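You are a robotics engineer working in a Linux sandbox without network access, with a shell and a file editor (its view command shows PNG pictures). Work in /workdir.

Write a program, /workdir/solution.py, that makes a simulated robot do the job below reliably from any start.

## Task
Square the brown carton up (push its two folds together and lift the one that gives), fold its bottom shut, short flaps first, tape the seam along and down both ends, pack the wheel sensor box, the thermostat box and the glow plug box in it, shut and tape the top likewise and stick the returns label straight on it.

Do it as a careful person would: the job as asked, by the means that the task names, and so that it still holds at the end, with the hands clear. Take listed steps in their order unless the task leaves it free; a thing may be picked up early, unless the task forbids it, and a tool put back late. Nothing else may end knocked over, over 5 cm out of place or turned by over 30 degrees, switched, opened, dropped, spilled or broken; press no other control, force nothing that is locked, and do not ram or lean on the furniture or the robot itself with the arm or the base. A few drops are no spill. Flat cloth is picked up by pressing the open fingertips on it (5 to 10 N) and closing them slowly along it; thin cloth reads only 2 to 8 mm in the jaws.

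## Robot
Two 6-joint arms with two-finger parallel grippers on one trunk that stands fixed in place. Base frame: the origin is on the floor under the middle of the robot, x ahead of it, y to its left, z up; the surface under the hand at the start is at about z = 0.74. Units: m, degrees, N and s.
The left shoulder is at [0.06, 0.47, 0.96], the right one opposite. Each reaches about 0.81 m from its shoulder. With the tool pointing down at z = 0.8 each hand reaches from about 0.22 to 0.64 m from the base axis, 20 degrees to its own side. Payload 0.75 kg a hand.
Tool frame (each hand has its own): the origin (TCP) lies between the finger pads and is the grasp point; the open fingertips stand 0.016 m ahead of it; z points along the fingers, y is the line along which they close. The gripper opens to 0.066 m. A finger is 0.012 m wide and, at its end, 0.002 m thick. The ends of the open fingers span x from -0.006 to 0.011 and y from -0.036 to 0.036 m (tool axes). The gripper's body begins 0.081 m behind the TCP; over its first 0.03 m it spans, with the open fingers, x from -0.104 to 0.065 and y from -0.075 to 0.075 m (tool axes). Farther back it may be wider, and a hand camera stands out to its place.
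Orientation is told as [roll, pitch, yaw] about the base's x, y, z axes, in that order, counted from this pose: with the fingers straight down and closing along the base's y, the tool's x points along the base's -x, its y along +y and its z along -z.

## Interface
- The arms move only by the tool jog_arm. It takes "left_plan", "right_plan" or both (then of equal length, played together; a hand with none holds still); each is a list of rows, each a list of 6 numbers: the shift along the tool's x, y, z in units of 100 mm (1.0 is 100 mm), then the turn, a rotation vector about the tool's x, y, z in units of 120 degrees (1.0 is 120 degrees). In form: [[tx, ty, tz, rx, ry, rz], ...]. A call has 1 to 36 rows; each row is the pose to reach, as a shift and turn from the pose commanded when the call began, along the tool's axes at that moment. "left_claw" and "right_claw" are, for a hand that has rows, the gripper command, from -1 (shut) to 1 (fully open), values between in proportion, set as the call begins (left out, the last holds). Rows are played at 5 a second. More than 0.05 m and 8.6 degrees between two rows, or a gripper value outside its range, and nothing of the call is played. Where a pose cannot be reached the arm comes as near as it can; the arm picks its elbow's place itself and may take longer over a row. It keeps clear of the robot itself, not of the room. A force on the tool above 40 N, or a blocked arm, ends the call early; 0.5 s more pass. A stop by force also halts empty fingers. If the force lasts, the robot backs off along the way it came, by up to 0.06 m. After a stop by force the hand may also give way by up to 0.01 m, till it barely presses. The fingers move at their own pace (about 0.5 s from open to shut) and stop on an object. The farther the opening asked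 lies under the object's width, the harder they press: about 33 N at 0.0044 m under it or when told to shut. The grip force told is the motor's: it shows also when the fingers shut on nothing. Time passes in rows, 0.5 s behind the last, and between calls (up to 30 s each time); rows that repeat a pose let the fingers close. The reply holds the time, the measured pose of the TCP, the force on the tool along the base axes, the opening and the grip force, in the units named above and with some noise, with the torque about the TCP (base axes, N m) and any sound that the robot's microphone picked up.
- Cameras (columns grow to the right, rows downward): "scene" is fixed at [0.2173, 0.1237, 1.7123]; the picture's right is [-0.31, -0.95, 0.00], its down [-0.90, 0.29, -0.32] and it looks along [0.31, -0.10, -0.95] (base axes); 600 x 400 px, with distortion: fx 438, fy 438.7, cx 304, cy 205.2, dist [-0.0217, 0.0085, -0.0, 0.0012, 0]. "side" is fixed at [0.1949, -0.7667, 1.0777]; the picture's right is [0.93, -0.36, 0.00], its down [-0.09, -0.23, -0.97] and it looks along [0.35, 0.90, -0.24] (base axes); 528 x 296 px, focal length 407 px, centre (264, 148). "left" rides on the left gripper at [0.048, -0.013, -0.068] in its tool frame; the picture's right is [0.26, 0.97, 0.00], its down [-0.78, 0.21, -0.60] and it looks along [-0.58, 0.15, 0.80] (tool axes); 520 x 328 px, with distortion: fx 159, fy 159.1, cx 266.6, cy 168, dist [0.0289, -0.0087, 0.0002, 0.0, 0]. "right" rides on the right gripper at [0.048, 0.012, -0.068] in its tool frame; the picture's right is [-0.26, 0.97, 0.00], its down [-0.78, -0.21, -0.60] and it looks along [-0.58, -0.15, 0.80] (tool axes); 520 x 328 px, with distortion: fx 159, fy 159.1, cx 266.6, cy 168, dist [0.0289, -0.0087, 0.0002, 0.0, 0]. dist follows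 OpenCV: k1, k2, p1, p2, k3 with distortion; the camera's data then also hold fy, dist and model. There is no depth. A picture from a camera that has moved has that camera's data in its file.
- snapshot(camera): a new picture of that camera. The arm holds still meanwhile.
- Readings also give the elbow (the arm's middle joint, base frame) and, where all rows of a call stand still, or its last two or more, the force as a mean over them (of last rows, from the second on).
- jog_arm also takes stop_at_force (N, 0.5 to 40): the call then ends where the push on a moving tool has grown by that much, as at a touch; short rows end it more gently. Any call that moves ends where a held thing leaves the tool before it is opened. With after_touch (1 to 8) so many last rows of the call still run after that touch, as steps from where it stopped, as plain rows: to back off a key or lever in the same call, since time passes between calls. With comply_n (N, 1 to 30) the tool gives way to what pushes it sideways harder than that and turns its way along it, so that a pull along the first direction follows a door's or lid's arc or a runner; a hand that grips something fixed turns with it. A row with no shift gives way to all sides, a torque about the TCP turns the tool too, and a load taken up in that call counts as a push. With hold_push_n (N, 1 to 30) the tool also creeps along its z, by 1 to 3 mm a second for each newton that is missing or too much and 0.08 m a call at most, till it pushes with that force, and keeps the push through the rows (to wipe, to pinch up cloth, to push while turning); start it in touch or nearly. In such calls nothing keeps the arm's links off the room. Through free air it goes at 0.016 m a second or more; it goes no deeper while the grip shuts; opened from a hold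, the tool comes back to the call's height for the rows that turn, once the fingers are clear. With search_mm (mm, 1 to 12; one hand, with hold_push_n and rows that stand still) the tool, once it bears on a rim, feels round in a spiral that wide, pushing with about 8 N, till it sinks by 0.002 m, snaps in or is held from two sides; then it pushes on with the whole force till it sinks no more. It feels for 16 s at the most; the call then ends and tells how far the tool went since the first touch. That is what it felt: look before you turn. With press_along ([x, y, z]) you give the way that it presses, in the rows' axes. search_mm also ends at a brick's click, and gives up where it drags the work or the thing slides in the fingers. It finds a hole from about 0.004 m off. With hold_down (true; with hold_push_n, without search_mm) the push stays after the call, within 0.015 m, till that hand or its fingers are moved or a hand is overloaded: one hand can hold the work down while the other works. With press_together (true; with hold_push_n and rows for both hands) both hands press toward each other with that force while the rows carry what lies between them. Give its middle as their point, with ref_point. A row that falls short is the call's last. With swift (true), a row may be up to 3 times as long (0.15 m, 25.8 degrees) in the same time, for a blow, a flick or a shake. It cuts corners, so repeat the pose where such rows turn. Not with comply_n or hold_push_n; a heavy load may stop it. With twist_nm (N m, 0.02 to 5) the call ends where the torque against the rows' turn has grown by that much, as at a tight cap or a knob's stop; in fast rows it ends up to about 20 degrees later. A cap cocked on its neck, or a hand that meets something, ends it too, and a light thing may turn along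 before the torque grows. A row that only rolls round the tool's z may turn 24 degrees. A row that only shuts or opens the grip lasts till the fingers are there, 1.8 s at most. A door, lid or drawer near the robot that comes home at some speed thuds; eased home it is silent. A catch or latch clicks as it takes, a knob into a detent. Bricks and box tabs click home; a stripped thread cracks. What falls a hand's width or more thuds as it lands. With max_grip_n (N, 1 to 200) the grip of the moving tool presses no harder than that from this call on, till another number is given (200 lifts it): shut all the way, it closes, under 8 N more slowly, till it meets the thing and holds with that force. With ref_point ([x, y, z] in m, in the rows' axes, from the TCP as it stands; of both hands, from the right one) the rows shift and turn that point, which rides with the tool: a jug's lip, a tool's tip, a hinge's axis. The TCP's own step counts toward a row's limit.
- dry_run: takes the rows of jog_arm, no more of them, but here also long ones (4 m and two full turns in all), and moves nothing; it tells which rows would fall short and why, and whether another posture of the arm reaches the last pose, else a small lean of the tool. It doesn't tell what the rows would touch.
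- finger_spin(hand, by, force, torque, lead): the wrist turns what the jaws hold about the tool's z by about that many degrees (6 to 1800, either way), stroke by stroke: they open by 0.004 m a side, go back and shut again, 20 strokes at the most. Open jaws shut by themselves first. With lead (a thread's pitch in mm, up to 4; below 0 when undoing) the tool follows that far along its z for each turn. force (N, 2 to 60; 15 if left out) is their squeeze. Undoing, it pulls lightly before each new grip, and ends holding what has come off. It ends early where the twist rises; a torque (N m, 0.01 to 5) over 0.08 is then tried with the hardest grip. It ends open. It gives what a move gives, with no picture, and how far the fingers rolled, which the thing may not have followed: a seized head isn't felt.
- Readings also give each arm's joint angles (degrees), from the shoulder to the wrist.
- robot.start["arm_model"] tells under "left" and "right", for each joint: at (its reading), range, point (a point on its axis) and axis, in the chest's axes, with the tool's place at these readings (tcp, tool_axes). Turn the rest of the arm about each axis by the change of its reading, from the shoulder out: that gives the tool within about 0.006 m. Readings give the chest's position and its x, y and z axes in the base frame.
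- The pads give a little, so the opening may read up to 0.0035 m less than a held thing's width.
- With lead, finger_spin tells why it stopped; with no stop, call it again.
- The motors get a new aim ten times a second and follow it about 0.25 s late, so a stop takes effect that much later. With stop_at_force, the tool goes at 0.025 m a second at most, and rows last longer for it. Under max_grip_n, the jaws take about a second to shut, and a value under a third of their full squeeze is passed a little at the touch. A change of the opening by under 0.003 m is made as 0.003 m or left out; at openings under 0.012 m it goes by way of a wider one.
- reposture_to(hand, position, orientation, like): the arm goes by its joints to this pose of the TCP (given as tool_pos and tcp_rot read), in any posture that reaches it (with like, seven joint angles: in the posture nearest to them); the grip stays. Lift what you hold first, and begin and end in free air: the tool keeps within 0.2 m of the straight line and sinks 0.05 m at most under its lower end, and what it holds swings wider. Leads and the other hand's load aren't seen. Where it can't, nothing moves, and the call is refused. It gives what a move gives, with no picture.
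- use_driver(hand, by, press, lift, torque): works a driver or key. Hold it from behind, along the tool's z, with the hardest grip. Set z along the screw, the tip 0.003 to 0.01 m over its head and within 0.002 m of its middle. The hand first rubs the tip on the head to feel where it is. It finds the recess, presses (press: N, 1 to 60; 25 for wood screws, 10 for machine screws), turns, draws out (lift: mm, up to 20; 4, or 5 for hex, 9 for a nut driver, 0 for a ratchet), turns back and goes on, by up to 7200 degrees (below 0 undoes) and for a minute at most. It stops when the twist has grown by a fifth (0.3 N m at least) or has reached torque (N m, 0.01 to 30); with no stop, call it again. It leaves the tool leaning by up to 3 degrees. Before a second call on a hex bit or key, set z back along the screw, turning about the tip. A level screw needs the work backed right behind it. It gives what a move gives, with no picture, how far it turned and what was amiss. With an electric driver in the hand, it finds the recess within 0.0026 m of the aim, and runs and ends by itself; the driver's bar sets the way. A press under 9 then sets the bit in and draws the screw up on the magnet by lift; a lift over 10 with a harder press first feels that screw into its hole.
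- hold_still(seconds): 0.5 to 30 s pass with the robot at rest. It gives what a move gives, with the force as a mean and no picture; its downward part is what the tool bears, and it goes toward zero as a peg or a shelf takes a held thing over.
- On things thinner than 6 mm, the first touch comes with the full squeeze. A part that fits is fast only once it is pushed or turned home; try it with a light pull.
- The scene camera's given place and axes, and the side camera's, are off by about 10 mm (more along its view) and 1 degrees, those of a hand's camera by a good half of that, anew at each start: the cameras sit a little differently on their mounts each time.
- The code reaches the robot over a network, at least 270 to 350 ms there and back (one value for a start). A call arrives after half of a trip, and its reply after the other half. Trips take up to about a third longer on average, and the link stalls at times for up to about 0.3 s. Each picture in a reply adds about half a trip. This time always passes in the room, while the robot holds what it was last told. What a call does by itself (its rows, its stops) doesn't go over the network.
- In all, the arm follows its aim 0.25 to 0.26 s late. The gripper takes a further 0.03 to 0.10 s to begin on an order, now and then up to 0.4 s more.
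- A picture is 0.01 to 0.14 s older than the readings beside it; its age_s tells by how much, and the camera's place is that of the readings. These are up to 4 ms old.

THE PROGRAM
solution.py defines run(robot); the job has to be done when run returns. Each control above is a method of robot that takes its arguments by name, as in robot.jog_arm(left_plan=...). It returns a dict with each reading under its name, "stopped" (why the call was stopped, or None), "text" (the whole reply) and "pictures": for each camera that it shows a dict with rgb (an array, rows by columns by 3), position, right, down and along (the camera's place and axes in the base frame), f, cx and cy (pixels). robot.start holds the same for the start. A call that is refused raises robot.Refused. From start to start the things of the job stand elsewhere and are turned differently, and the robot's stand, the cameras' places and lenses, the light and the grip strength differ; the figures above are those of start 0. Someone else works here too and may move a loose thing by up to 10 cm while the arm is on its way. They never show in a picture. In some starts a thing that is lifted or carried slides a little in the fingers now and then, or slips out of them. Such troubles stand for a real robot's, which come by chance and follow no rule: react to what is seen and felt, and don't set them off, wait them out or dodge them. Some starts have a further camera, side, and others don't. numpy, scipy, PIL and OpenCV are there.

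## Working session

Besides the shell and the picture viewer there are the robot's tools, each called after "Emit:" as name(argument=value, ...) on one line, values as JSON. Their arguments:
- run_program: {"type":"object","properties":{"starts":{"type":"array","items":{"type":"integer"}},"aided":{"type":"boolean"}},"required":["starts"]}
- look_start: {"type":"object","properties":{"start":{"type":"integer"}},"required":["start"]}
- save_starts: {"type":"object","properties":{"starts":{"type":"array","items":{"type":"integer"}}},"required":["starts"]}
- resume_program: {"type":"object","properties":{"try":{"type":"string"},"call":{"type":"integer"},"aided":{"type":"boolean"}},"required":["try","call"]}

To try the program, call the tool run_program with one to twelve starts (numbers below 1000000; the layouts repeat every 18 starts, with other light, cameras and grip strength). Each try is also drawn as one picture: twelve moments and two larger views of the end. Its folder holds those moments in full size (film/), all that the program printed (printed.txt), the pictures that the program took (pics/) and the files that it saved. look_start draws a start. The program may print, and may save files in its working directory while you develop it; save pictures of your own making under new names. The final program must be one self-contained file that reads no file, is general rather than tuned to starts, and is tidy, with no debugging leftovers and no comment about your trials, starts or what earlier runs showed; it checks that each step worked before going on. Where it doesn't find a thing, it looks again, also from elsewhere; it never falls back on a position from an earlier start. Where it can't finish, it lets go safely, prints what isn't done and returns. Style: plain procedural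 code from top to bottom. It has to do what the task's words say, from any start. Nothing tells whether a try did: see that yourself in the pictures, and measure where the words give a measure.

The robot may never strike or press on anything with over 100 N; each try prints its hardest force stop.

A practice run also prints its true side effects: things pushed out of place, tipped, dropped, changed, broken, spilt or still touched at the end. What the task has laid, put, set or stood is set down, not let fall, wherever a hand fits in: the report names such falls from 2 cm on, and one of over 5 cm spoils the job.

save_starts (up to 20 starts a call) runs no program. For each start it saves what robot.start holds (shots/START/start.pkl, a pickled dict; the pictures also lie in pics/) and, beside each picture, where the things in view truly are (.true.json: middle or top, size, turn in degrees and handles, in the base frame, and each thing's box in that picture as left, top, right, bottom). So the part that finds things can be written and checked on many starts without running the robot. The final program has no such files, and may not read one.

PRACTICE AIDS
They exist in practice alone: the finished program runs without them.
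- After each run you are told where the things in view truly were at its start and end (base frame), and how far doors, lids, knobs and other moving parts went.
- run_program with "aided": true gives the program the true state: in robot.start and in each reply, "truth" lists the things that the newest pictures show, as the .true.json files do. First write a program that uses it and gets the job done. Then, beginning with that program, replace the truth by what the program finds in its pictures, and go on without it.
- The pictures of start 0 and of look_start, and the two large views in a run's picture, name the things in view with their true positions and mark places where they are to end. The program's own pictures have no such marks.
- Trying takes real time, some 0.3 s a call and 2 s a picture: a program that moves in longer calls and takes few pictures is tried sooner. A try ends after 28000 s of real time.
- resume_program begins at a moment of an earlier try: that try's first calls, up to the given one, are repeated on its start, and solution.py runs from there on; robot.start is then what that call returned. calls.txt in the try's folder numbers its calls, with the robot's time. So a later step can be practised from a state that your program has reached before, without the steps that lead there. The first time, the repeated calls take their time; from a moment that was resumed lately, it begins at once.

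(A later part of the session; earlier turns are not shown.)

Emit:
run_program(starts=[399,400,401,402,403,404,405,406,407,408,409,410])

```text
start 399: the program ran to its end; ended at 1298 s after 480 calls; force stops 0; side effects: none; picture: runs/127_start399/film.png
truly, at the start (base frame, m): brown carton middle [0.342, 0.123, 0.742], turned -70.0 degrees; wheel sensor box middle [0.54, 0.288, 0.758], turned -61.0 degrees; brown carton inside top [0.3, 0.108, 0.828], turned -70.0 degrees; thermostat box middle [0.281, 0.35, 0.76], turned -110.0 degrees; glow plug box middle [0.497, 0.391, 0.754], turned 172.0 degrees; returns label middle [0.278, -0.364, 0.815], turned -80.0 degrees; brown carton back bottom flap middle [0.311, -0.069, 0.752], turned to 0.0 degrees (shut 90.0, open 0.0); brown carton back wall middle [0.399, -0.037, 0.752], turned to 178.0 degrees (shut 90.0, open 0.0); brown carton right bottom flap middle [0.326, -0.1, 0.745], turned to -0.0 degrees (shut 90.0, open 0.0); brown carton front bottom flap middle [0.254, 0.091, 0.742], turned to 0.0 degrees (shut 90.0, open 0.0); brown carton left top flap middle [0.415, 0.186, 0.749], turned to 0.0 degrees (shut 90.0, open 0.0); brown carton left bottom flap middle [0.246, 0.126, 0.749], turned to 0.0 degrees (shut 90.0, open 0.0); brown carton right wall middle [0.411, -0.07, 0.745], turned to 2.0 degrees (shut 90.0, open 0.0); brown carton left wall middle [0.331, 0.156, 0.749], turned to 2.0 degrees (shut 90.0, open 0.0); brown carton front top flap middle [0.431, 0.154, 0.742], turned to 0.0 degrees (shut 90.0, open 0.0); brown carton back top flap middle [0.488, -0.006, 0.752], turned to 0.0 degrees (shut 90.0, open 0.0)
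truly, at the end (base frame, m): brown carton middle [0.51, 0.002, 0.792], turned -54.0 degrees; wheel sensor box middle [0.395, -0.083, 0.765], turned -53.0 degrees; brown carton inside top [0.44, -0.05, 0.748], turned -54.0 degrees; thermostat box middle [0.486, -0.022, 0.765], turned 125.0 degrees; glow plug box middle [0.437, -0.05, 0.761], turned 126.0 degrees; returns label middle [0.409, -0.083, 0.845], turned -146.0 degrees; label feeder middle [0.304, -0.359, 0.777], turned -80.0 degrees; red tape gun middle [0.579, -0.458, 0.769], turned -97.0 degrees; brown carton back wall middle [0.373, -0.106, 0.792], turned to 92.2 degrees (shut 90.0, open 0.0)
truly, parts that move: brown carton back bottom flap turns from 90 (shut) to 0 (open) degrees: 0 at the start, 0 to 90.3 on the way, 90 at the end; brown carton back wall turns from 90 (shut) to 0 (open) degrees: 178 at the start, 45.3 to 178 on the way, 92.2 at the end; brown carton right bottom flap turns from 90 (shut) to 0 (open) degrees: -0 at the start, -0.6 to 146.8 on the way, 89.7 at the end; brown carton front bottom flap turns from 90 (shut) to 0 (open) degrees: 0 at the start, 0 to 90.3 on the way, 90 at the end; brown carton left top flap turns from 90 (shut) to 0 (open) degrees: 0 at the start, -0.7 to 148 on the way, 90 at the end; brown carton left bottom flap turns from 90 (shut) to 0 (open) degrees: 0 at the start, -1.1 to 153.2 on the way, 89.7 at the end; brown carton right wall turns from 90 (shut) to 0 (open) degrees: 2 at the start, 2 to 134.7 on the way, 87.8 at the end; brown carton left wall turns from 90 (shut) to 0 (open) degrees: 2 at the start, 2 to 134.7 on the way, 87.8 at the end
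The carton is packed, taped and labelled.

start 400: the program ran to its end; ended at 1760 s after 537 calls; force stops 0; side effects: none; picture: runs/127_start400/film.png
truly, at the start (base frame, m): brown carton middle [0.48, 0.065, 0.742], turned -90.0 degrees; wheel sensor box middle [0.359, 0.312, 0.758], turned -43.0 degrees; brown carton inside top [0.435, 0.065, 0.828], turned -90.0 degrees; thermostat box middle [0.645, 0.322, 0.76], turned -175.0 degrees; glow plug box middle [0.538, 0.305, 0.754], turned 118.0 degrees; returns label middle [0.405, -0.33, 0.815], turned -90.0 degrees; brown carton back bottom flap middle [0.386, -0.105, 0.752], turned to 0.0 degrees (shut 90.0, open 0.0); brown carton back wall middle [0.48, -0.105, 0.752], turned to 178.0 degrees (shut 90.0, open 0.0); brown carton front bottom flap middle [0.386, 0.065, 0.742], turned to 0.0 degrees (shut 90.0, open 0.0); brown carton left bottom flap middle [0.39, 0.1, 0.749], turned to 0.0 degrees (shut 90.0, open 0.0); brown carton left wall middle [0.48, 0.1, 0.749], turned to 2.0 degrees (shut 90.0, open 0.0); brown carton back top flap middle [0.574, -0.105, 0.752], turned to 0.0 degrees (shut 90.0, open 0.0); label feeder middle [0.431, -0.33, 0.777], turned -90.0 degrees; brown carton right top flap middle [0.57, -0.14, 0.745], turned to -0.0 degrees (shut 90.0, open 0.0); brown carton left top flap middle [0.57, 0.1, 0.749], turned to 0.0 degrees (shut 90.0, open 0.0); brown carton front top flap middle [0.574, 0.065, 0.742], turned to 0.0 degrees (shut 90.0, open 0.0)
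truly, at the end (base frame, m): brown carton middle [0.51, 0.008, 0.792], turned -54.0 degrees; wheel sensor box middle [0.397, -0.077, 0.765], turned -53.0 degrees; brown carton inside top [0.44, -0.043, 0.748], turned -54.0 degrees; thermostat box middle [0.48, -0.01, 0.765], turned 127.0 degrees; glow plug box middle [0.439, -0.045, 0.761], turned 125.0 degrees; returns label middle [0.405, -0.33, 0.815], turned -90.0 degrees; label feeder middle [0.431, -0.33, 0.777], turned -90.0 degrees; red tape gun middle [0.591, -0.379, 0.786], turned -130.0 degrees; brown carton back wall middle [0.373, -0.099, 0.792], turned to 92.2 degrees (shut 90.0, open 0.0)
truly, parts that move: brown carton back bottom flap turns from 90 (shut) to 0 (open) degrees: 0 at the start, -1.1 to 90.3 on the way, 90 at the end; brown carton back wall turns from 90 (shut) to 0 (open) degrees: 178 at the start, 45 to 178 on the way, 92.2 at the end; brown carton front bottom flap turns from 90 (shut) to 0 (open) degrees: 0 at the start, -1 to 90.3 on the way, 90 at the end; brown carton left bottom flap turns from 90 (shut) to 0 (open) degrees: 0 at the start, -0.8 to 152.4 on the way, 89.7 at the end; brown carton left wall turns from 90 (shut) to 0 (open) degrees: 2 at the start, 2 to 135 on the way, 87.8 at the end; brown carton back top flap turns from 90 (shut) to 0 (open) degrees: 0 at the start, -2.9 to 90.3 on the way, 90.2 at the end; brown carton right top flap turns from 90 (shut) to 0 (open) degrees: -0 at the start, -1.4 to 146.7 on the way, 90 at the end; brown carton left top flap turns from 90 (shut) to 0 (open) degrees: 0 at the start, -1.6 to 144.4 on the way, 90 at the end
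Trouble while shutting and taping the top: stopped in row 7 (right hand): the held thing left the tool; the commanded pose is now the measured one.
Trouble while shutting and taping the top: the gun is not found.
Trouble while shutting and taping the top: the gun is not seen where it should be.
Trouble while shutting and taping the top: the gun is not seen where it should be.
Trouble while shutting and taping the top: the gun is not seen where it should be.
Trouble while shutting and taping the top: the gun is not seen where it should be.
Trouble while shutting and taping the top: the gun is not seen where it should be.
Not done: shutting and taping the top, sticking the label on, taking the hands clear

start 401: the program ran to its end; ended at 1605 s after 586 calls; force stops 2, the hardest at 40 N; side effects: none; picture: runs/127_start401/film.png
truly, at the start (base frame, m): brown carton middle [0.48, 0.065, 0.742], turned -90.0 degrees; wheel sensor box middle [0.377, 0.348, 0.758], turned -92.0 degrees; brown carton inside top [0.435, 0.065, 0.828], turned -90.0 degrees; thermostat box middle [0.494, 0.237, 0.76], turned -141.0 degrees; glow plug box middle [0.607, 0.357, 0.754], turned -140.0 degrees; returns label middle [0.405, -0.33, 0.815], turned -90.0 degrees; brown carton back bottom flap middle [0.386, -0.105, 0.752], turned to 0.0 degrees (shut 90.0, open 0.0); brown carton front bottom flap middle [0.386, 0.065, 0.742], turned to 0.0 degrees (shut 90.0, open 0.0); brown carton right bottom flap middle [0.39, -0.14, 0.745], turned to -0.0 degrees (shut 90.0, open 0.0); brown carton left bottom flap middle [0.39, 0.1, 0.749], turned to 0.0 degrees (shut 90.0, open 0.0); brown carton back wall middle [0.48, -0.105, 0.752], turned to 178.0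 degrees (shut 90.0, open 0.0); brown carton left wall middle [0.48, 0.1, 0.749], turned to 2.0 degrees (shut 90.0, open 0.0); brown carton back top flap middle [0.574, -0.105, 0.752], turned to 0.0 degrees (shut 90.0, open 0.0); brown carton right top flap middle [0.57, -0.14, 0.745], turned to -0.0 degrees (shut 90.0, open 0.0); brown carton front top flap middle [0.574, 0.065, 0.742], turned to 0.0 degrees (shut 90.0, open 0.0); brown carton left top flap middle [0.57, 0.1, 0.749], turned to 0.0 degrees (shut 90.0, open 0.0)
truly, at the end (base frame, m): brown carton middle [0.492, 0.003, 0.792], turned -50.0 degrees; wheel sensor box middle [0.384, -0.09, 0.765], turned 131.0 degrees; brown carton inside top [0.426, -0.053, 0.748], turned -50.0 degrees; thermostat box middle [0.465, -0.018, 0.765], turned 131.0 degrees; glow plug box middle [0.425, -0.056, 0.761], turned 129.0 degrees; returns label middle [0.394, -0.085, 0.845], turned -142.0 degrees; label feeder middle [0.431, -0.33, 0.777], turned -90.0 degrees; brown carton back wall middle [0.363, -0.113, 0.792], turned to 92.1 degrees (shut 90.0, open 0.0)
truly, parts that move: brown carton back bottom flap turns from 90 (shut) to 0 (open) degrees: 0 at the start, 0 to 90.3 on the way, 90 at the end; brown carton front bottom flap turns from 90 (shut) to 0 (open) degrees: 0 at the start, 0 to 90.3 on the way, 90 at the end; brown carton right bottom flap turns from 90 (shut) to 0 (open) degrees: -0 at the start, -1 to 146.1 on the way, 89.7 at the end; brown carton left bottom flap turns from 90 (shut) to 0 (open) degrees: 0 at the start, -1.1 to 153.2 on the way, 89.7 at the end; brown carton back wall turns from 90 (shut) to 0 (open) degrees: 178 at the start, 45 to 178 on the way, 92.1 at the end; brown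 carton left wall turns from 90 (shut) to 0 (open) degrees: 2 at the start, 2 to 135 on the way, 87.9 at the end; brown carton back top flap turns from 90 (shut) to 0 (open) degrees: 0 at the start, -3.5 to 90.3 on the way, 90.1 at the end; brown carton right top flap turns from 90 (shut) to 0 (open) degrees: -0 at the start, -1.1 to 146.7 on the way, 89.9 at the end
Trouble while shutting and taping the top: stopped in row 23 (right hand): the arm was blocked; the commanded pose is now the measured one.
Trouble while backing off: stopped in row 22 (right hand): the force on the tool passed its limit at 40 N (the readings are from after the stop); the commanded pose is now the measured one.
Trouble while backing off: stopped in row 21 (right hand): the arm was blocked; the commanded pose is now the measured one.
Trouble while shutting and taping the top: the right hand has no room or reach for its work.
Trouble while backing off: stopped in row 22 (right hand): the arm was blocked; the commanded pose is now the measured one.
Trouble while backing off: stopped in row 21 (right hand): the arm was blocked; the commanded pose is now the measured one.
Trouble while shutting and taping the top: the right hand has no room or reach for its work.
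Trouble while backing off: stopped in row 22 (right hand): the arm was blocked; the commanded pose is now the measured one.
Trouble while backing off: stopped in row 20 (right hand): the arm was blocked; the commanded pose is now the measured one.
Trouble while shutting and taping the top: the right hand has no room or reach for its work.
Trouble while backing off: stopped in row 23 (right hand): the arm was blocked (hand on the robot's body); the commanded pose is now the measured one.
Trouble while backing off: stopped in row 25 (right hand): the arm was blocked (hand on the robot's body); the commanded pose is now the measured one.
Trouble while shutting and taping the top: the right hand has no room or reach for its work.
Trouble while backing off: stopped in row 26 (right hand): the arm was blocked (hand on the robot's body); the commanded pose is now the measured one.
Trouble while backing off: stopped in row 25 (right hand): the force on the tool passed its limit at 40 N (the readings are from after the stop) (hand on the robot's body); the commanded pose is now the measured one.
Trouble while shutting and taping the top: the right hand has no room or reach for its work.
The carton is packed, taped and labelled.

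start 402: the program ran to its end; ended at 1307 s after 497 calls; force stops 0; side effects: none; picture: runs/127_start402/film.png
truly, at the start (base frame, m): brown carton middle [0.431, 0.033, 0.742], turned -82.0 degrees; wheel sensor box middle [0.364, 0.289, 0.758], turned 73.0 degrees; brown carton inside top [0.387, 0.027, 0.828], turned -82.0 degrees; thermostat box middle [0.494, 0.258, 0.76], turned -63.0 degrees; glow plug box middle [0.68, 0.249, 0.754], turned 13.0 degrees; returns label middle [0.43, -0.346, 0.815], turned -77.0 degrees; brown carton back bottom flap middle [0.361, -0.148, 0.752], turned to 0.0 degrees (shut 90.0, open 0.0); brown carton back wall middle [0.454, -0.136, 0.752], turned to 178.0 degrees (shut 90.0, open 0.0); brown carton left wall middle [0.427, 0.067, 0.749], turned to 2.0 degrees (shut 90.0, open 0.0); brown carton front bottom flap middle [0.339, 0.02, 0.742], turned to 0.0 degrees (shut 90.0, open 0.0); brown carton left bottom flap middle [0.338, 0.055, 0.749], turned to 0.0 degrees (shut 90.0, open 0.0); brown carton left top flap middle [0.516, 0.08, 0.749], turned to 0.0 degrees (shut 90.0, open 0.0); brown carton back top flap middle [0.547, -0.123, 0.752], turned to 0.0 degrees (shut 90.0, open 0.0); brown carton front top flap middle [0.524, 0.045, 0.742], turned to 0.0 degrees (shut 90.0, open 0.0); label feeder middle [0.455, -0.34, 0.777], turned -77.0 degrees
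truly, at the end (base frame, m): brown carton middle [0.498, 0.009, 0.792], turned -51.0 degrees; wheel sensor box middle [0.388, -0.079, 0.765], turned -52.0 degrees; brown carton inside top [0.431, -0.046, 0.748], turned -51.0 degrees; thermostat box middle [0.474, -0.015, 0.765], turned -52.0 degrees; glow plug box middle [0.433, -0.05, 0.761], turned -51.0 degrees; returns label middle [0.399, -0.075, 0.845], turned -142.0 degrees; label feeder middle [0.455, -0.34, 0.777], turned -77.0 degrees; brown carton back wall middle [0.367, -0.105, 0.792], turned to 92.2 degrees (shut 90.0, open 0.0); red tape gun middle [0.617, -0.432, 0.769], turned -96.0 degrees
truly, parts that move: brown carton back bottom flap turns from 90 (shut) to 0 (open) degrees: 0 at the start, -1.5 to 90.3 on the way, 90 at the end; brown carton back wall turns from 90 (shut) to 0 (open) degrees: 178 at the start, 45 to 178 on the way, 92.2 at the end; brown carton left wall turns from 90 (shut) to 0 (open) degrees: 2 at the start, 2 to 135 on the way, 87.8 at the end; brown carton front bottom flap turns from 90 (shut) to 0 (open) degrees: 0 at the start, -2.5 to 90.3 on the way, 90 at the end; brown carton left bottom flap turns from 90 (shut) to 0 (open) degrees: 0 at the start, -0.6 to 153.1 on the way, 89.7 at the end; brown carton left top flap turns from 90 (shut) to 0 (open) degrees: 0 at the start, -0.8 to 150.1 on the way, 91.3 at the end; brown carton back top flap turns from 90 (shut) to 0 (open) degrees: 0 at the start, -3.5 to 90.3 on the way, 90.2 at the end; brown carton front top flap turns from 90 (shut) to 0 (open) degrees: 0 at the start, -1.5 to 90.3 on the way, 90.2 at the end
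The carton is packed, taped and labelled.

start 403: the program ran to its end; ended at 1352 s after 498 calls; force stops 0; side effects: none; picture: runs/127_start403/film.png
truly, at the start (base frame, m): brown carton middle [0.455, 0.062, 0.742], turned -83.0 degrees; wheel sensor box middle [0.353, 0.289, 0.758], turned 137.0 degrees; brown carton inside top [0.41, 0.056, 0.828], turned -83.0 degrees; thermostat box middle [0.455, 0.259, 0.76], turned -87.0 degrees; glow plug box middle [0.413, 0.416, 0.754], turned 74.0 degrees; returns label middle [0.31, -0.367, 0.815], turned -94.0 degrees; brown carton front bottom flap middle [0.362, 0.05, 0.742], turned to 0.0 degrees (shut 90.0, open 0.0); brown carton left bottom flap middle [0.361, 0.085, 0.749], turned to 0.0 degrees (shut 90.0, open 0.0); brown carton back bottom flap middle [0.382, -0.119, 0.752], turned to 0.0 degrees (shut 90.0, open 0.0); brown carton right bottom flap middle [0.391, -0.153, 0.745], turned to -0.0 degrees (shut 90.0, open 0.0); brown carton left wall middle [0.45, 0.096, 0.749], turned to 2.0 degrees (shut 90.0, open 0.0); brown carton back wall middle [0.476, -0.107, 0.752], turned to 178.0 degrees (shut 90.0, open 0.0); brown carton left top flap middle [0.54, 0.107, 0.749], turned to 0.0 degrees (shut 90.0, open 0.0); brown carton front top flap middle [0.548, 0.073, 0.742], turned to 0.0 degrees (shut 90.0, open 0.0); brown carton back top flap middle [0.569, -0.096, 0.752], turned to 0.0 degrees (shut 90.0, open 0.0)
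truly, at the end (base frame, m): brown carton middle [0.527, -0.016, 0.792], turned -56.0 degrees; wheel sensor box middle [0.413, -0.1, 0.765], turned 125.0 degrees; brown carton inside top [0.456, -0.065, 0.748], turned -56.0 degrees; thermostat box middle [0.498, -0.035, 0.765], turned 126.0 degrees; glow plug box middle [0.456, -0.07, 0.761], turned -55.0 degrees; returns label middle [0.424, -0.093, 0.846], turned -145.0 degrees; label feeder middle [0.336, -0.368, 0.777], turned -94.0 degrees; red tape gun middle [0.527, -0.434, 0.769], turned -105.0 degrees; brown carton back wall middle [0.387, -0.119, 0.792], turned to 92.2 degrees (shut 90.0, open 0.0); brown carton back top flap middle [0.423, -0.095, 0.843], turned to 90.2 degrees (shut 90.0, open 0.0)
truly, parts that move: brown carton front bottom flap turns from 90 (shut) to 0 (open) degrees: 0 at the start, 0 to 90.3 on the way, 90 at the end; brown carton left bottom flap turns from 90 (shut) to 0 (open) degrees: 0 at the start, -0.2 to 150.9 on the way, 89.7 at the end; brown carton back bottom flap turns from 90 (shut) to 0 (open) degrees: 0 at the start, 0 to 90.3 on the way, 90 at the end; brown carton right bottom flap turns from 90 (shut) to 0 (open) degrees: -0 at the start, -0 to 146.9 on the way, 89.7 at the end; brown carton left wall turns from 90 (shut) to 0 (open) degrees: 2 at the start, 2 to 134.3 on the way, 87.8 at the end; brown carton back wall turns from 90 (shut) to 0 (open) degrees: 178 at the start, 45.7 to 178 on the way, 92.2 at the end; brown carton left top flap turns from 90 (shut) to 0 (open) degrees: 0 at the start, -0.1 to 150.7 on the way, 91.6 at the end; brown carton front top flap turns from 90 (shut) to 0 (open) degrees: 0 at the start, -0.3 to 90.2 on the way, 90.1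 at the end
Trouble while sticking the label on: the left hand has no room or reach for its work.
Trouble while sticking the label on: the left hand has no room or reach for its work.
Trouble while sticking the label on: the left hand has no room or reach for its work.
Trouble while sticking the label on: the left hand has no room or reach for its work.
Trouble while sticking the label on: the left hand has no room or reach for its work.
Trouble while sticking the label on: the left hand has no room or reach for its work.
Trouble while sticking the label on: the left hand has no room or reach for its work.
Not done: sticking the label on, taking the hands clear

start 404: the program ran to its end; ended at 1230 s after 467 calls; force stops 0; side effects: none; picture: runs/127_start404/film.png
truly, at the start (base frame, m): brown carton middle [0.473, 0.172, 0.742], turned -88.0 degrees; wheel sensor box middle [0.354, 0.37, 0.758], turned -91.0 degrees; brown carton inside top [0.429, 0.17, 0.828], turned -88.0 degrees; thermostat box middle [0.605, 0.369, 0.76], turned 118.0 degrees; glow plug box middle [0.477, 0.395, 0.754], turned 152.0 degrees; returns label middle [0.416, -0.338, 0.815], turned -116.0 degrees; brown carton back bottom flap middle [0.384, -0.001, 0.752], turned to 0.0 degrees (shut 90.0, open 0.0); brown carton right bottom flap middle [0.389, -0.036, 0.745], turned to -0.0 degrees (shut 90.0, open 0.0); brown carton back wall middle [0.478, 0.002, 0.752], turned to 178.0 degrees (shut 90.0, open 0.0); brown carton front bottom flap middle [0.379, 0.169, 0.742], turned to 0.0 degrees (shut 90.0, open 0.0); brown carton right wall middle [0.479, -0.033, 0.745], turned to 2.0 degrees (shut 90.0, open 0.0); brown carton left bottom flap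 middle [0.382, 0.204, 0.749], turned to 0.0 degrees (shut 90.0, open 0.0); brown carton left wall middle [0.472, 0.207, 0.749], turned to 2.0 degrees (shut 90.0, open 0.0); brown carton back top flap middle [0.572, 0.005, 0.752], turned to 0.0 degrees (shut 90.0, open 0.0); brown carton right top flap middle [0.569, -0.031, 0.745], turned to -0.0 degrees (shut 90.0, open 0.0); brown carton left top flap middle [0.562, 0.209, 0.749], turned to 0.0 degrees (shut 90.0, open 0.0)
truly, at the end (base frame, m): brown carton middle [0.503, 0.008, 0.792], turned -52.0 degrees; wheel sensor box middle [0.393, -0.088, 0.765], turned -52.0 degrees; brown carton inside top [0.434, -0.045, 0.748], turned -52.0 degrees; thermostat box middle [0.485, -0.018, 0.766], turned 128.0 degrees; glow plug box middle [0.436, -0.051, 0.761], turned 127.0 degrees; returns label middle [0.403, -0.07, 0.845], turned -142.0 degrees; label feeder middle [0.439, -0.35, 0.777], turned -116.0 degrees; brown carton back wall middle [0.369, -0.103, 0.792], turned to 92.2 degrees (shut 90.0, open 0.0)
truly, parts that move: brown carton back bottom flap turns from 90 (shut) to 0 (open) degrees: 0 at the start, 0 to 90.3 on the way, 90 at the end; brown carton right bottom flap turns from 90 (shut) to 0 (open) degrees: -0 at the start, -0.1 to 146.7 on the way, 89.7 at the end; brown carton back wall turns from 90 (shut) to 0 (open) degrees: 178 at the start, 45.7 to 178 on the way, 92.2 at the end; brown carton front bottom flap turns from 90 (shut) to 0 (open) degrees: 0 at the start, 0 to 90.3 on the way, 90 at the end; brown carton right wall turns from 90 (shut) to 0 (open) degrees: 2 at the start, 2 to 134.3 on the way, 87.8 at the end; brown carton left bottom flap turns from 90 (shut) to 0 (open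) degrees: 0 at the start, -0.1 to 153.6 on the way, 89.7 at the end; brown carton left wall turns from 90 (shut) to 0 (open) degrees: 2 at the start, 2 to 134.3 on the way, 87.8 at the end; brown carton back top flap turns from 90 (shut) to 0 (open) degrees: 0 at the start, -2.9 to 90.3 on the way, 90.3 at the end
The carton is packed, taped and labelled.

start 405: the program ran to its end; ended at 1311 s after 489 calls; force stops 0; side effects: none; picture: runs/127_start405/film.png
truly, at the start (base frame, m): wheel sensor box middle [0.595, 0.383, 0.758], turned -8.0 degrees; brown carton inside top [0.435, 0.065, 0.828], turned -90.0 degrees; thermostat box middle [0.481, 0.369, 0.76], turned -150.0 degrees; glow plug box middle [0.596, 0.251, 0.754], turned -46.0 degrees; returns label middle [0.405, -0.33, 0.815], turned -90.0 degrees; brown carton left bottom flap middle [0.39, 0.1, 0.749], turned to 0.0 degrees (shut 90.0, open 0.0); brown carton back bottom flap middle [0.386, -0.105, 0.752], turned to 0.0 degrees (shut 90.0, open 0.0); brown carton right bottom flap middle [0.39, -0.14, 0.745], turned to -0.0 degrees (shut 90.0, open 0.0); brown carton front bottom flap middle [0.386, 0.065, 0.742], turned to 0.0 degrees (shut 90.0, open 0.0); brown carton left wall middle [0.48, 0.1, 0.749], turned to 2.0 degrees (shut 90.0, open 0.0); brown carton back wall middle [0.48, -0.105, 0.752], turned to 178.0 degrees (shut 90.0, open 0.0); brown carton left top flap middle [0.57, 0.1, 0.749], turned to 0.0 degrees (shut 90.0, open 0.0); brown carton front top flap middle [0.574, 0.065, 0.742], turned to 0.0 degrees (shut 90.0, open 0.0); label feeder middle [0.431, -0.33, 0.777], turned -90.0 degrees; brown carton back top flap middle [0.574, -0.105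, 0.752], turned to 0.0 degrees (shut 90.0, open 0.0); brown carton right top flap middle [0.57, -0.14, 0.745], turned to -0.0 degrees (shut 90.0, open 0.0)
truly, at the end (base frame, m): brown carton middle [0.513, 0.005, 0.792], turned -54.0 degrees; wheel sensor box middle [0.4, -0.078, 0.765], turned -52.0 degrees; brown carton inside top [0.443, -0.046, 0.748], turned -54.0 degrees; thermostat box middle [0.485, -0.014, 0.765], turned 126.0 degrees; glow plug box middle [0.444, -0.05, 0.761], turned -54.0 degrees; returns label middle [0.41, -0.075, 0.845], turned -145.0 degrees; label feeder middle [0.431, -0.33, 0.777], turned -90.0 degrees; brown carton back wall middle [0.377, -0.103, 0.792], turned to 92.2 degrees (shut 90.0, open 0.0); red tape gun middle [0.618, -0.425, 0.769], turned -98.0 degrees
truly, parts that move: brown carton left bottom flap turns from 90 (shut) to 0 (open) degrees: 0 at the start, 0 to 151.2 on the way, 89.7 at the end; brown carton back bottom flap turns from 90 (shut) to 0 (open) degrees: 0 at the start, 0 to 90.3 on the way, 90 at the end; brown carton right bottom flap turns from 90 (shut) to 0 (open) degrees: -0 at the start, -0.1 to 147.1 on the way, 89.7 at the end; brown carton front bottom flap turns from 90 (shut) to 0 (open) degrees: 0 at the start, 0 to 90.3 on the way, 90 at the end; brown carton left wall turns from 90 (shut) to 0 (open) degrees: 2 at the start, 2 to 135 on the way, 87.8 at the end; brown carton back wall turns from 90 (shut) to 0 (open) degrees: 178 at the start, 45 to 178 on the way, 92.2 at the end; brown carton left top flap turns from 90 (shut) to 0 (open) degrees: 0 at the start, -0.2 to 150.2 on the way, 91.4 at the end; brown carton front top flap turns from 90 (shut) to 0 (open) degrees: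 0 at the start, -1.1 to 90.3 on the way, 90.2 at the end
Trouble while packing the thermostat box: stopped in row 1 (left hand): the held thing left the tool; the commanded pose is now the measured one.
The carton is packed, taped and labelled.

start 406: the program ran to its end; ended at 1359 s after 503 calls; force stops 0; side effects: none; picture: runs/127_start406/film.png
truly, at the start (base frame, m): wheel sensor box middle [0.423, 0.237, 0.758], turned -172.0 degrees; brown carton inside top [0.435, 0.065, 0.828], turned -90.0 degrees; thermostat box middle [0.47, 0.325, 0.76], turned -157.0 degrees; glow plug box middle [0.597, 0.332, 0.754], turned -98.0 degrees; returns label middle [0.405, -0.33, 0.815], turned -90.0 degrees; brown carton back bottom flap middle [0.386, -0.105, 0.752], turned to 0.0 degrees (shut 90.0, open 0.0); brown carton back wall middle [0.48, -0.105, 0.752], turned to 178.0 degrees (shut 90.0, open 0.0); brown carton front bottom flap middle [0.386, 0.065, 0.742], turned to 0.0 degrees (shut 90.0, open 0.0); brown carton left bottom flap middle [0.39, 0.1, 0.749], turned to 0.0 degrees (shut 90.0, open 0.0); brown carton left wall middle [0.48, 0.1, 0.749], turned to 2.0 degrees (shut 90.0, open 0.0); brown carton back top flap middle [0.574, -0.105, 0.752], turned to 0.0 degrees (shut 90.0, open 0.0); brown carton right top flap middle [0.57, -0.14, 0.745], turned to -0.0 degrees (shut 90.0, open 0.0); brown carton front top flap middle [0.574, 0.065, 0.742], turned to 0.0 degrees (shut 90.0, open 0.0); label feeder middle [0.431, -0.33, 0.777], turned -90.0 degrees; brown carton left top flap middle [0.57, 0.1, 0.749], turned to 0.0 degrees (shut 90.0, open 0.0)
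truly, at the end (base frame, m): brown carton middle [0.506, -0.006, 0.792], turned -56.0 degrees; wheel sensor box middle [0.391, -0.085, 0.765], turned 124.0 degrees; brown carton inside top [0.434, -0.055, 0.748], turned -56.0 degrees; thermostat box middle [0.476, -0.024, 0.765], turned 126.0 degrees; glow plug box middle [0.432, -0.055, 0.761], turned 125.0 degrees; returns label middle [0.402, -0.079, 0.845], turned -146.0 degrees; label feeder middle [0.431, -0.33, 0.777], turned -90.0 degrees; brown carton back wall middle [0.365, -0.107, 0.792], turned to 91.4 degrees (shut 90.0, open 0.0); brown carton back top flap middle [0.4, -0.083, 0.843], turned to 90.2 degrees (shut 90.0, open 0.0)
truly, parts that move: brown carton back bottom flap turns from 90 (shut) to 0 (open) degrees: 0 at the start, 0 to 90.3 on the way, 90 at the end; brown carton back wall turns from 90 (shut) to 0 (open) degrees: 178 at the start, 45.1 to 178 on the way, 91.4 at the end; brown carton front bottom flap turns from 90 (shut) to 0 (open) degrees: 0 at the start, -2.4 to 90.4 on the way, 90 at the end; brown carton left bottom flap turns from 90 (shut) to 0 (open) degrees: 0 at the start, -0.9 to 152.8 on the way, 89.7 at the end; brown carton left wall turns from 90 (shut) to 0 (open) degrees: 2 at the start, 2 to 134.9 on the way, 88.6 at the end; brown carton back top flap turns from 90 (shut) to 0 (open) degrees: 0 at the start, -3.2 to 90.3 on the way, 90.2 at the end; brown carton right top flap turns from 90 (shut) to 0 (open) degrees: -0 at the start, -1.4 to 147.2 on the way, 89.9 at the end; brown carton front top flap turns from 90 (shut) to 0 (open) degrees: 0 at the start, -0.4 to 90.3 on the way, 90.2 at the end
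The carton is packed, taped and labelled.

start 407: the program ran to its end; ended at 1348 s after 503 calls; force stops 0; side effects: none; picture: runs/127_start407/film.png
truly, at the start (base frame, m): brown carton middle [0.383, 0.058, 0.742], turned -67.0 degrees; wheel sensor box middle [0.275, 0.307, 0.758], turned -81.0 degrees; brown carton inside top [0.342, 0.041, 0.828], turned -67.0 degrees; thermostat box middle [0.401, 0.259, 0.76], turned -73.0 degrees; glow plug box middle [0.406, 0.43, 0.754], turned 145.0 degrees; returns label middle [0.309, -0.347, 0.815], turned -80.0 degrees; brown carton back bottom flap middle [0.362, -0.135, 0.752], turned to 0.0 degrees (shut 90.0, open 0.0); brown carton back wall middle [0.449, -0.099, 0.752], turned to 178.0 degrees (shut 90.0, open 0.0); brown carton right bottom flap middle [0.379, -0.166, 0.745], turned to -0.0 degrees (shut 90.0, open 0.0); brown carton front bottom flap middle [0.296, 0.022, 0.742], turned to 0.0 degrees (shut 90.0, open 0.0); brown carton left bottom flap middle [0.286, 0.056, 0.749], turned to 0.0 degrees (shut 90.0, open 0.0); brown carton right wall middle [0.462, -0.131, 0.745], turned to 2.0 degrees (shut 90.0, open 0.0); brown carton left wall middle [0.369, 0.09, 0.749], turned to 2.0 degrees (shut 90.0, open 0.0); brown carton back top flap middle [0.535, -0.062, 0.752], turned to 0.0 degrees (shut 90.0, open 0.0); brown carton front top flap middle [0.469, 0.094, 0.742], turned to 0.0 degrees (shut 90.0, open 0.0); brown carton left top flap middle [0.452, 0.125, 0.749], turned to 0.0 degrees (shut 90.0, open 0.0)
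truly, at the end (base frame, m): brown carton middle [0.489, 0.004, 0.792], turned -51.0 degrees; wheel sensor box middle [0.384, -0.091, 0.765], turned -51.0 degrees; brown carton inside top [0.422, -0.051, 0.748], turned -51.0 degrees; thermostat box middle [0.468, -0.023, 0.765], turned -53.0 degrees; glow plug box middle [0.422, -0.054, 0.761], turned 129.0 degrees; returns label middle [0.391, -0.082, 0.845], turned -141.0 degrees; label feeder middle [0.335, -0.343, 0.777], turned -80.0 degrees; red tape gun middle [0.491, -0.442, 0.769], turned -95.0 degrees; brown carton back wall middle [0.358, -0.111, 0.792], turned to 92.2 degrees (shut 90.0, open 0.0); brown carton back top flap middle [0.392, -0.083, 0.843], turned to 90.2 degrees (shut 90.0, open 0.0)
truly, parts that move: brown carton back bottom flap turns from 90 (shut) to 0 (open) degrees: 0 at the start, -0.3 to 90.3 on the way, 90 at the end; brown carton back wall turns from 90 (shut) to 0 (open) degrees: 178 at the start, 47.9 to 178 on the way, 92.2 at the end; brown carton right bottom flap turns from 90 (shut) to 0 (open) degrees: -0 at the start, -0.8 to 147.5 on the way, 89.7 at the end; brown carton front bottom flap turns from 90 (shut) to 0 (open) degrees: 0 at the start, -0.3 to 90.3 on the way, 90 at the end; brown carton left bottom flap turns from 90 (shut) to 0 (open) degrees: 0 at the start, -0.6 to 147.8 on the way, 89.7 at the end; brown carton right wall turns from 90 (shut) to 0 (open) degrees: 2 at the start, 2 to 132.1 on the way, 87.8 at the end; brown carton left wall turns from 90 (shut) to 0 (open) degrees: 2 at the start, 2 to 132.1 on the way, 87.8 at the end; brown carton back top flap turns from 90 (shut) to 0 (open) degrees: 0 at the start, -3.8 to 90.3 on the way, 90.2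 at the end
The carton is packed, taped and labelled.

start 408: the program ran to its end; ended at 1306 s after 486 calls; force stops 0; side effects: none; picture: runs/127_start408/film.png
truly, at the start (base frame, m): brown carton middle [0.48, 0.065, 0.742], turned -90.0 degrees; wheel sensor box middle [0.428, 0.38, 0.758], turned -163.0 degrees; brown carton inside top [0.435, 0.065, 0.828], turned -90.0 degrees; thermostat box middle [0.455, 0.254, 0.76], turned 81.0 degrees; glow plug box middle [0.575, 0.259, 0.754], turned -76.0 degrees; returns label middle [0.405, -0.33, 0.815], turned -90.0 degrees; brown carton back bottom flap middle [0.386, -0.105, 0.752], turned to 0.0 degrees (shut 90.0, open 0.0); brown carton front bottom flap middle [0.386, 0.065, 0.742], turned to 0.0 degrees (shut 90.0, open 0.0); brown carton left bottom flap middle [0.39, 0.1, 0.749], turned to 0.0 degrees (shut 90.0, open 0.0); brown carton left wall middle [0.48, 0.1, 0.749], turned to 2.0 degrees (shut 90.0, open 0.0); brown carton back wall middle [0.48, -0.105, 0.752], turned to 178.0 degrees (shut 90.0, open 0.0); brown carton left top flap middle [0.57, 0.1, 0.749], turned to 0.0 degrees (shut 90.0, open 0.0); brown carton front top flap middle [0.574, 0.065, 0.742], turned to 0.0 degrees (shut 90.0, open 0.0); brown carton back top flap middle [0.574, -0.105, 0.752], turned to 0.0 degrees (shut 90.0, open 0.0); label feeder middle [0.431, -0.33, 0.777], turned -90.0 degrees; brown carton right top flap middle [0.57, -0.14, 0.745], turned to -0.0 degrees (shut 90.0, open 0.0)
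truly, at the end (base frame, m): brown carton middle [0.504, 0.0, 0.792], turned -53.0 degrees; wheel sensor box middle [0.386, -0.086, 0.765], turned -53.0 degrees; brown carton inside top [0.435, -0.053, 0.748], turned -53.0 degrees; thermostat box middle [0.479, -0.015, 0.765], turned -53.0 degrees; glow plug box middle [0.433, -0.054, 0.761], turned -53.0 degrees; returns label middle [0.402, -0.08, 0.845], turned -143.0 degrees; label feeder middle [0.431, -0.33, 0.777], turned -90.0 degrees; brown carton back wall middle [0.368, -0.108, 0.792], turned to 91.2 degrees (shut 90.0, open 0.0); red tape gun middle [0.619, -0.42, 0.769], turned -99.0 degrees
truly, parts that move: brown carton back bottom flap turns from 90 (shut) to 0 (open) degrees: 0 at the start, 0 to 90.3 on the way, 90 at the end; brown carton front bottom flap turns from 90 (shut) to 0 (open) degrees: 0 at the start, -0.1 to 90.3 on the way, 90 at the end; brown carton left bottom flap turns from 90 (shut) to 0 (open) degrees: 0 at the start, -1.6 to 147.2 on the way, 89.7 at the end; brown carton left wall turns from 90 (shut) to 0 (open) degrees: 2 at the start, 2 to 135 on the way, 88.8 at the end; brown carton back wall turns from 90 (shut) to 0 (open) degrees: 178 at the start, 45 to 178 on the way, 91.2 at the end; brown carton left top flap turns from 90 (shut) to 0 (open) degrees: 0 at the start, -0.2 to 149.5 on the way, 90.9 at the end; brown carton front top flap turns from 90 (shut) to 0 (open) degrees: 0 at the start, -0.3 to 90.3 on the way, 90.2 at the end; brown carton back top flap turns from 90 (shut) to 0 (open) degrees: 0 at the start, -2.9 to 90.3 on the way, 90.2 at the end
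Trouble while packing the thermostat box: stopped in row 4 (left hand): the held thing left the tool; the commanded pose is now the measured one.
The carton is packed, taped and labelled.

start 409: the program ran to its end; ended at 1386 s after 509 calls; force stops 0; side effects: none; picture: runs/127_start409/film.png
truly, at the start (base frame, m): brown carton middle [0.48, 0.065, 0.742], turned -90.0 degrees; wheel sensor box middle [0.371, 0.366, 0.758], turned -170.0 degrees; brown carton inside top [0.435, 0.065, 0.828], turned -90.0 degrees; thermostat box middle [0.494, 0.252, 0.76], turned -161.0 degrees; glow plug box middle [0.635, 0.346, 0.754], turned -85.0 degrees; returns label middle [0.405, -0.33, 0.815], turned -90.0 degrees; brown carton back bottom flap middle [0.386, -0.105, 0.752], turned to 0.0 degrees (shut 90.0, open 0.0); brown carton front bottom flap middle [0.386, 0.065, 0.742], turned to 0.0 degrees (shut 90.0, open 0.0); brown carton left wall middle [0.48, 0.1, 0.749], turned to 2.0 degrees (shut 90.0, open 0.0); brown carton left bottom flap middle [0.39, 0.1, 0.749], turned to 0.0 degrees (shut 90.0, open 0.0); brown carton back wall middle [0.48, -0.105, 0.752], turned to 178.0 degrees (shut 90.0, open 0.0); brown carton left top flap middle [0.57, 0.1, 0.749], turned to 0.0 degrees (shut 90.0, open 0.0); brown carton front top flap middle [0.574, 0.065, 0.742], turned to 0.0 degrees (shut 90.0, open 0.0); label feeder middle [0.431, -0.33, 0.777], turned -90.0 degrees; brown carton back top flap middle [0.574, -0.105, 0.752], turned to 0.0 degrees (shut 90.0, open 0.0); brown carton right top flap middle [0.57, -0.14, 0.745], turned to -0.0 degrees (shut 90.0, open 0.0)
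truly, at the end (base frame, m): brown carton middle [0.501, 0.0, 0.792], turned -53.0 degrees; wheel sensor box middle [0.387, -0.085, 0.765], turned 129.0 degrees; brown carton inside top [0.431, -0.052, 0.748], turned -53.0 degrees; thermostat box middle [0.472, -0.02, 0.765], turned 125.0 degrees; glow plug box middle [0.432, -0.056, 0.761], turned -54.0 degrees; returns label middle [0.399, -0.081, 0.845], turned -143.0 degrees; label feeder middle [0.431, -0.33, 0.777], turned -90.0 degrees; brown carton back wall middle [0.366, -0.109, 0.792], turned to 92.2 degrees (shut 90.0, open 0.0); brown carton back top flap middle [0.4, -0.083, 0.843], turned to 90.2 degrees (shut 90.0, open 0.0)
truly, parts that move: brown carton back bottom flap turns from 90 (shut) to 0 (open) degrees: 0 at the start, 0 to 90.3 on the way, 90 at the end; brown carton front bottom flap turns from 90 (shut) to 0 (open) degrees: 0 at the start, 0 to 90.3 on the way, 90 at the end; brown carton left wall turns from 90 (shut) to 0 (open) degrees: 2 at the start, 2 to 134.9 on the way, 87.8 at the end; brown carton left bottom flap turns from 90 (shut) to 0 (open) degrees: 0 at the start, -0.9 to 152.4 on the way, 89.7 at the end; brown carton back wall turns from 90 (shut) to 0 (open) degrees: 178 at the start, 45.1 to 178 on the way, 92.2 at the end; brown carton left top flap turns from 90 (shut) to 0 (open) degrees: 0 at the start, 0 to 152.9 on the way, 93.1 at the end; brown carton front top flap turns from 90 (shut) to 0 (open) degrees: 0 at the start, -0.2 to 90.3 on the way, 90.2 at the end; brown carton back top flap turns from 90 (shut) to 0 (open) degrees: 0 at the start, -2.9 to 90.3 on the way, 90.2 at the end
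The carton is packed, taped and labelled.

start 410: the program ran to its end; ended at 1394 s after 511 calls; force stops 0; side effects: none; picture: runs/127_start410/film.png
truly, at the start (base frame, m): wheel sensor box middle [0.401, 0.36, 0.758], turned -11.0 degrees; brown carton inside top [0.427, 0.053, 0.828], turned -95.0 degrees; thermostat box middle [0.42, 0.247, 0.76], turned 171.0 degrees; glow plug box middle [0.532, 0.362, 0.754], turned -124.0 degrees; returns label middle [0.415, -0.321, 0.815], turned -92.0 degrees; brown carton back bottom flap middle [0.362, -0.111, 0.752], turned to 0.0 degrees (shut 90.0, open 0.0); brown carton right bottom flap middle [0.363, -0.147, 0.745], turned to -0.0 degrees (shut 90.0, open 0.0); brown carton back wall middle [0.455, -0.12, 0.752], turned to 178.0 degrees (shut 90.0, open 0.0); brown carton front bottom flap middle [0.378, 0.058, 0.742], turned to 0.0 degrees (shut 90.0, open 0.0); brown carton left bottom flap middle [0.385, 0.092, 0.749], turned to 0.0 degrees (shut 90.0, open 0.0); brown carton left wall middle [0.475, 0.084, 0.749], turned to 2.0 degrees (shut 90.0, open 0.0); brown carton back top flap middle [0.549, -0.129, 0.752], turned to 0.0 degrees (shut 90.0, open 0.0); label feeder middle [0.441, -0.322, 0.777], turned -92.0 degrees; brown carton front top flap middle [0.565, 0.04, 0.742], turned to 0.0 degrees (shut 90.0, open 0.0); brown carton left top flap middle [0.564, 0.075, 0.749], turned to 0.0 degrees (shut 90.0, open 0.0)
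truly, at the end (base frame, m): brown carton middle [0.504, 0.001, 0.792], turned -51.0 degrees; wheel sensor box middle [0.395, -0.087, 0.765], turned -51.0 degrees; brown carton inside top [0.436, -0.054, 0.748], turned -51.0 degrees; thermostat box middle [0.474, -0.019, 0.765], turned 130.0 degrees; glow plug box middle [0.435, -0.057, 0.761], turned 129.0 degrees; returns label middle [0.405, -0.087, 0.845], turned -141.0 degrees; label feeder middle [0.441, -0.322, 0.777], turned -92.0 degrees; brown carton back wall middle [0.373, -0.114, 0.792], turned to 92.2 degrees (shut 90.0, open 0.0); brown carton back top flap middle [0.406, -0.087, 0.843], turned to 90.2 degrees (shut 90.0, open 0.0)
truly, parts that move: brown carton back bottom flap turns from 90 (shut) to 0 (open) degrees: 0 at the start, 0 to 90.3 on the way, 90 at the end; brown carton right bottom flap turns from 90 (shut) to 0 (open) degrees: -0 at the start, -0.3 to 146.9 on the way, 89.7 at the end; brown carton back wall turns from 90 (shut) to 0 (open) degrees: 178 at the start, 45 to 178 on the way, 92.2 at the end; brown carton front bottom flap turns from 90 (shut) to 0 (open) degrees: 0 at the start, -1.7 to 90.3 on the way, 90 at the end; brown carton left bottom flap turns from 90 (shut) to 0 (open) degrees: 0 at the start, -0.6 to 152.6 on the way, 89.7 at the end; brown carton left wall turns from 90 (shut) to 0 (open) degrees: 2 at the start, 2 to 135 on the way, 87.8 at the end; brown carton back top flap turns from 90 (shut) to 0 (open) degrees: 0 at the start, -3.2 to 90.3 on the way, 90.2 at the end; brown carton front top flap turns from 90 (shut) to 0 (open) degrees: 0 at the start, 0 to 90.3 on the way, 90.2 at the end
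The carton is packed, taped and labelled.
```

```bash
cd /workdir; cat dev/pm.py; head -3 runs/127_start401/calls.txt | cut -c1-300; grep -n "stopped\|blocked\|left the" runs/127_start401/calls.txt | head -5 | cut -c1-200;  grep -n "stopped\|blocked\|left the" runs/127_start400/calls.txt | head -5 | cut -c1-200; ls runs/127_start401
```

```text
"""pm.py RUN_startN a b : montage of the pictures taken between calls a and b of a self-contained run -> v/a.png"""
import sys,glob,os,cv2,numpy as np
d=glob.glob(f'/workdir/runs/{sys.argv[1]}*')[0];a,b=int(sys.argv[2]),int(sys.argv[3]);w=int(sys.argv[4]) if len(sys.argv)>4 else 400
calls=[l.split() for l in open(d+'/calls.txt')]
snaps=[c for c in calls if c[3]=='snapshot']
pics=[f for f in sorted(glob.glob(d+'/pics/*.png')) if not os.path.basename(f).startswith('000')]
print(len(snaps),len(pics))
ims=[]
for c,f in zip(snaps,pics):
    if a<=int(c[0])<=b and (len(sys.argv)<6 or any(x in f for x in sys.argv[5:])):
        im=cv2.resize(cv2.imread(f),(w,w*2//3),interpolation=cv2.INTER_AREA);cv2.putText(im,f'{c[0]} {c[1]} {os.path.basename(f)[:-4]}',(3,14),0,.5,(0,255,255),1);ims.append(im)
n=1600//w
while len(ims)%n: ims.append(ims[0]*0)
cv2.imwrite('/workdir/v/a.png',np.vstack([np.hstack(ims[i:i+n]) for i in range(0,len(ims),n)]))
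1 3.1 s jog_arm
2 8.2 s jog_arm
3 8.5 s snapshot
calls.txt
film
film.png
pics
printed.txt
solution.py
```

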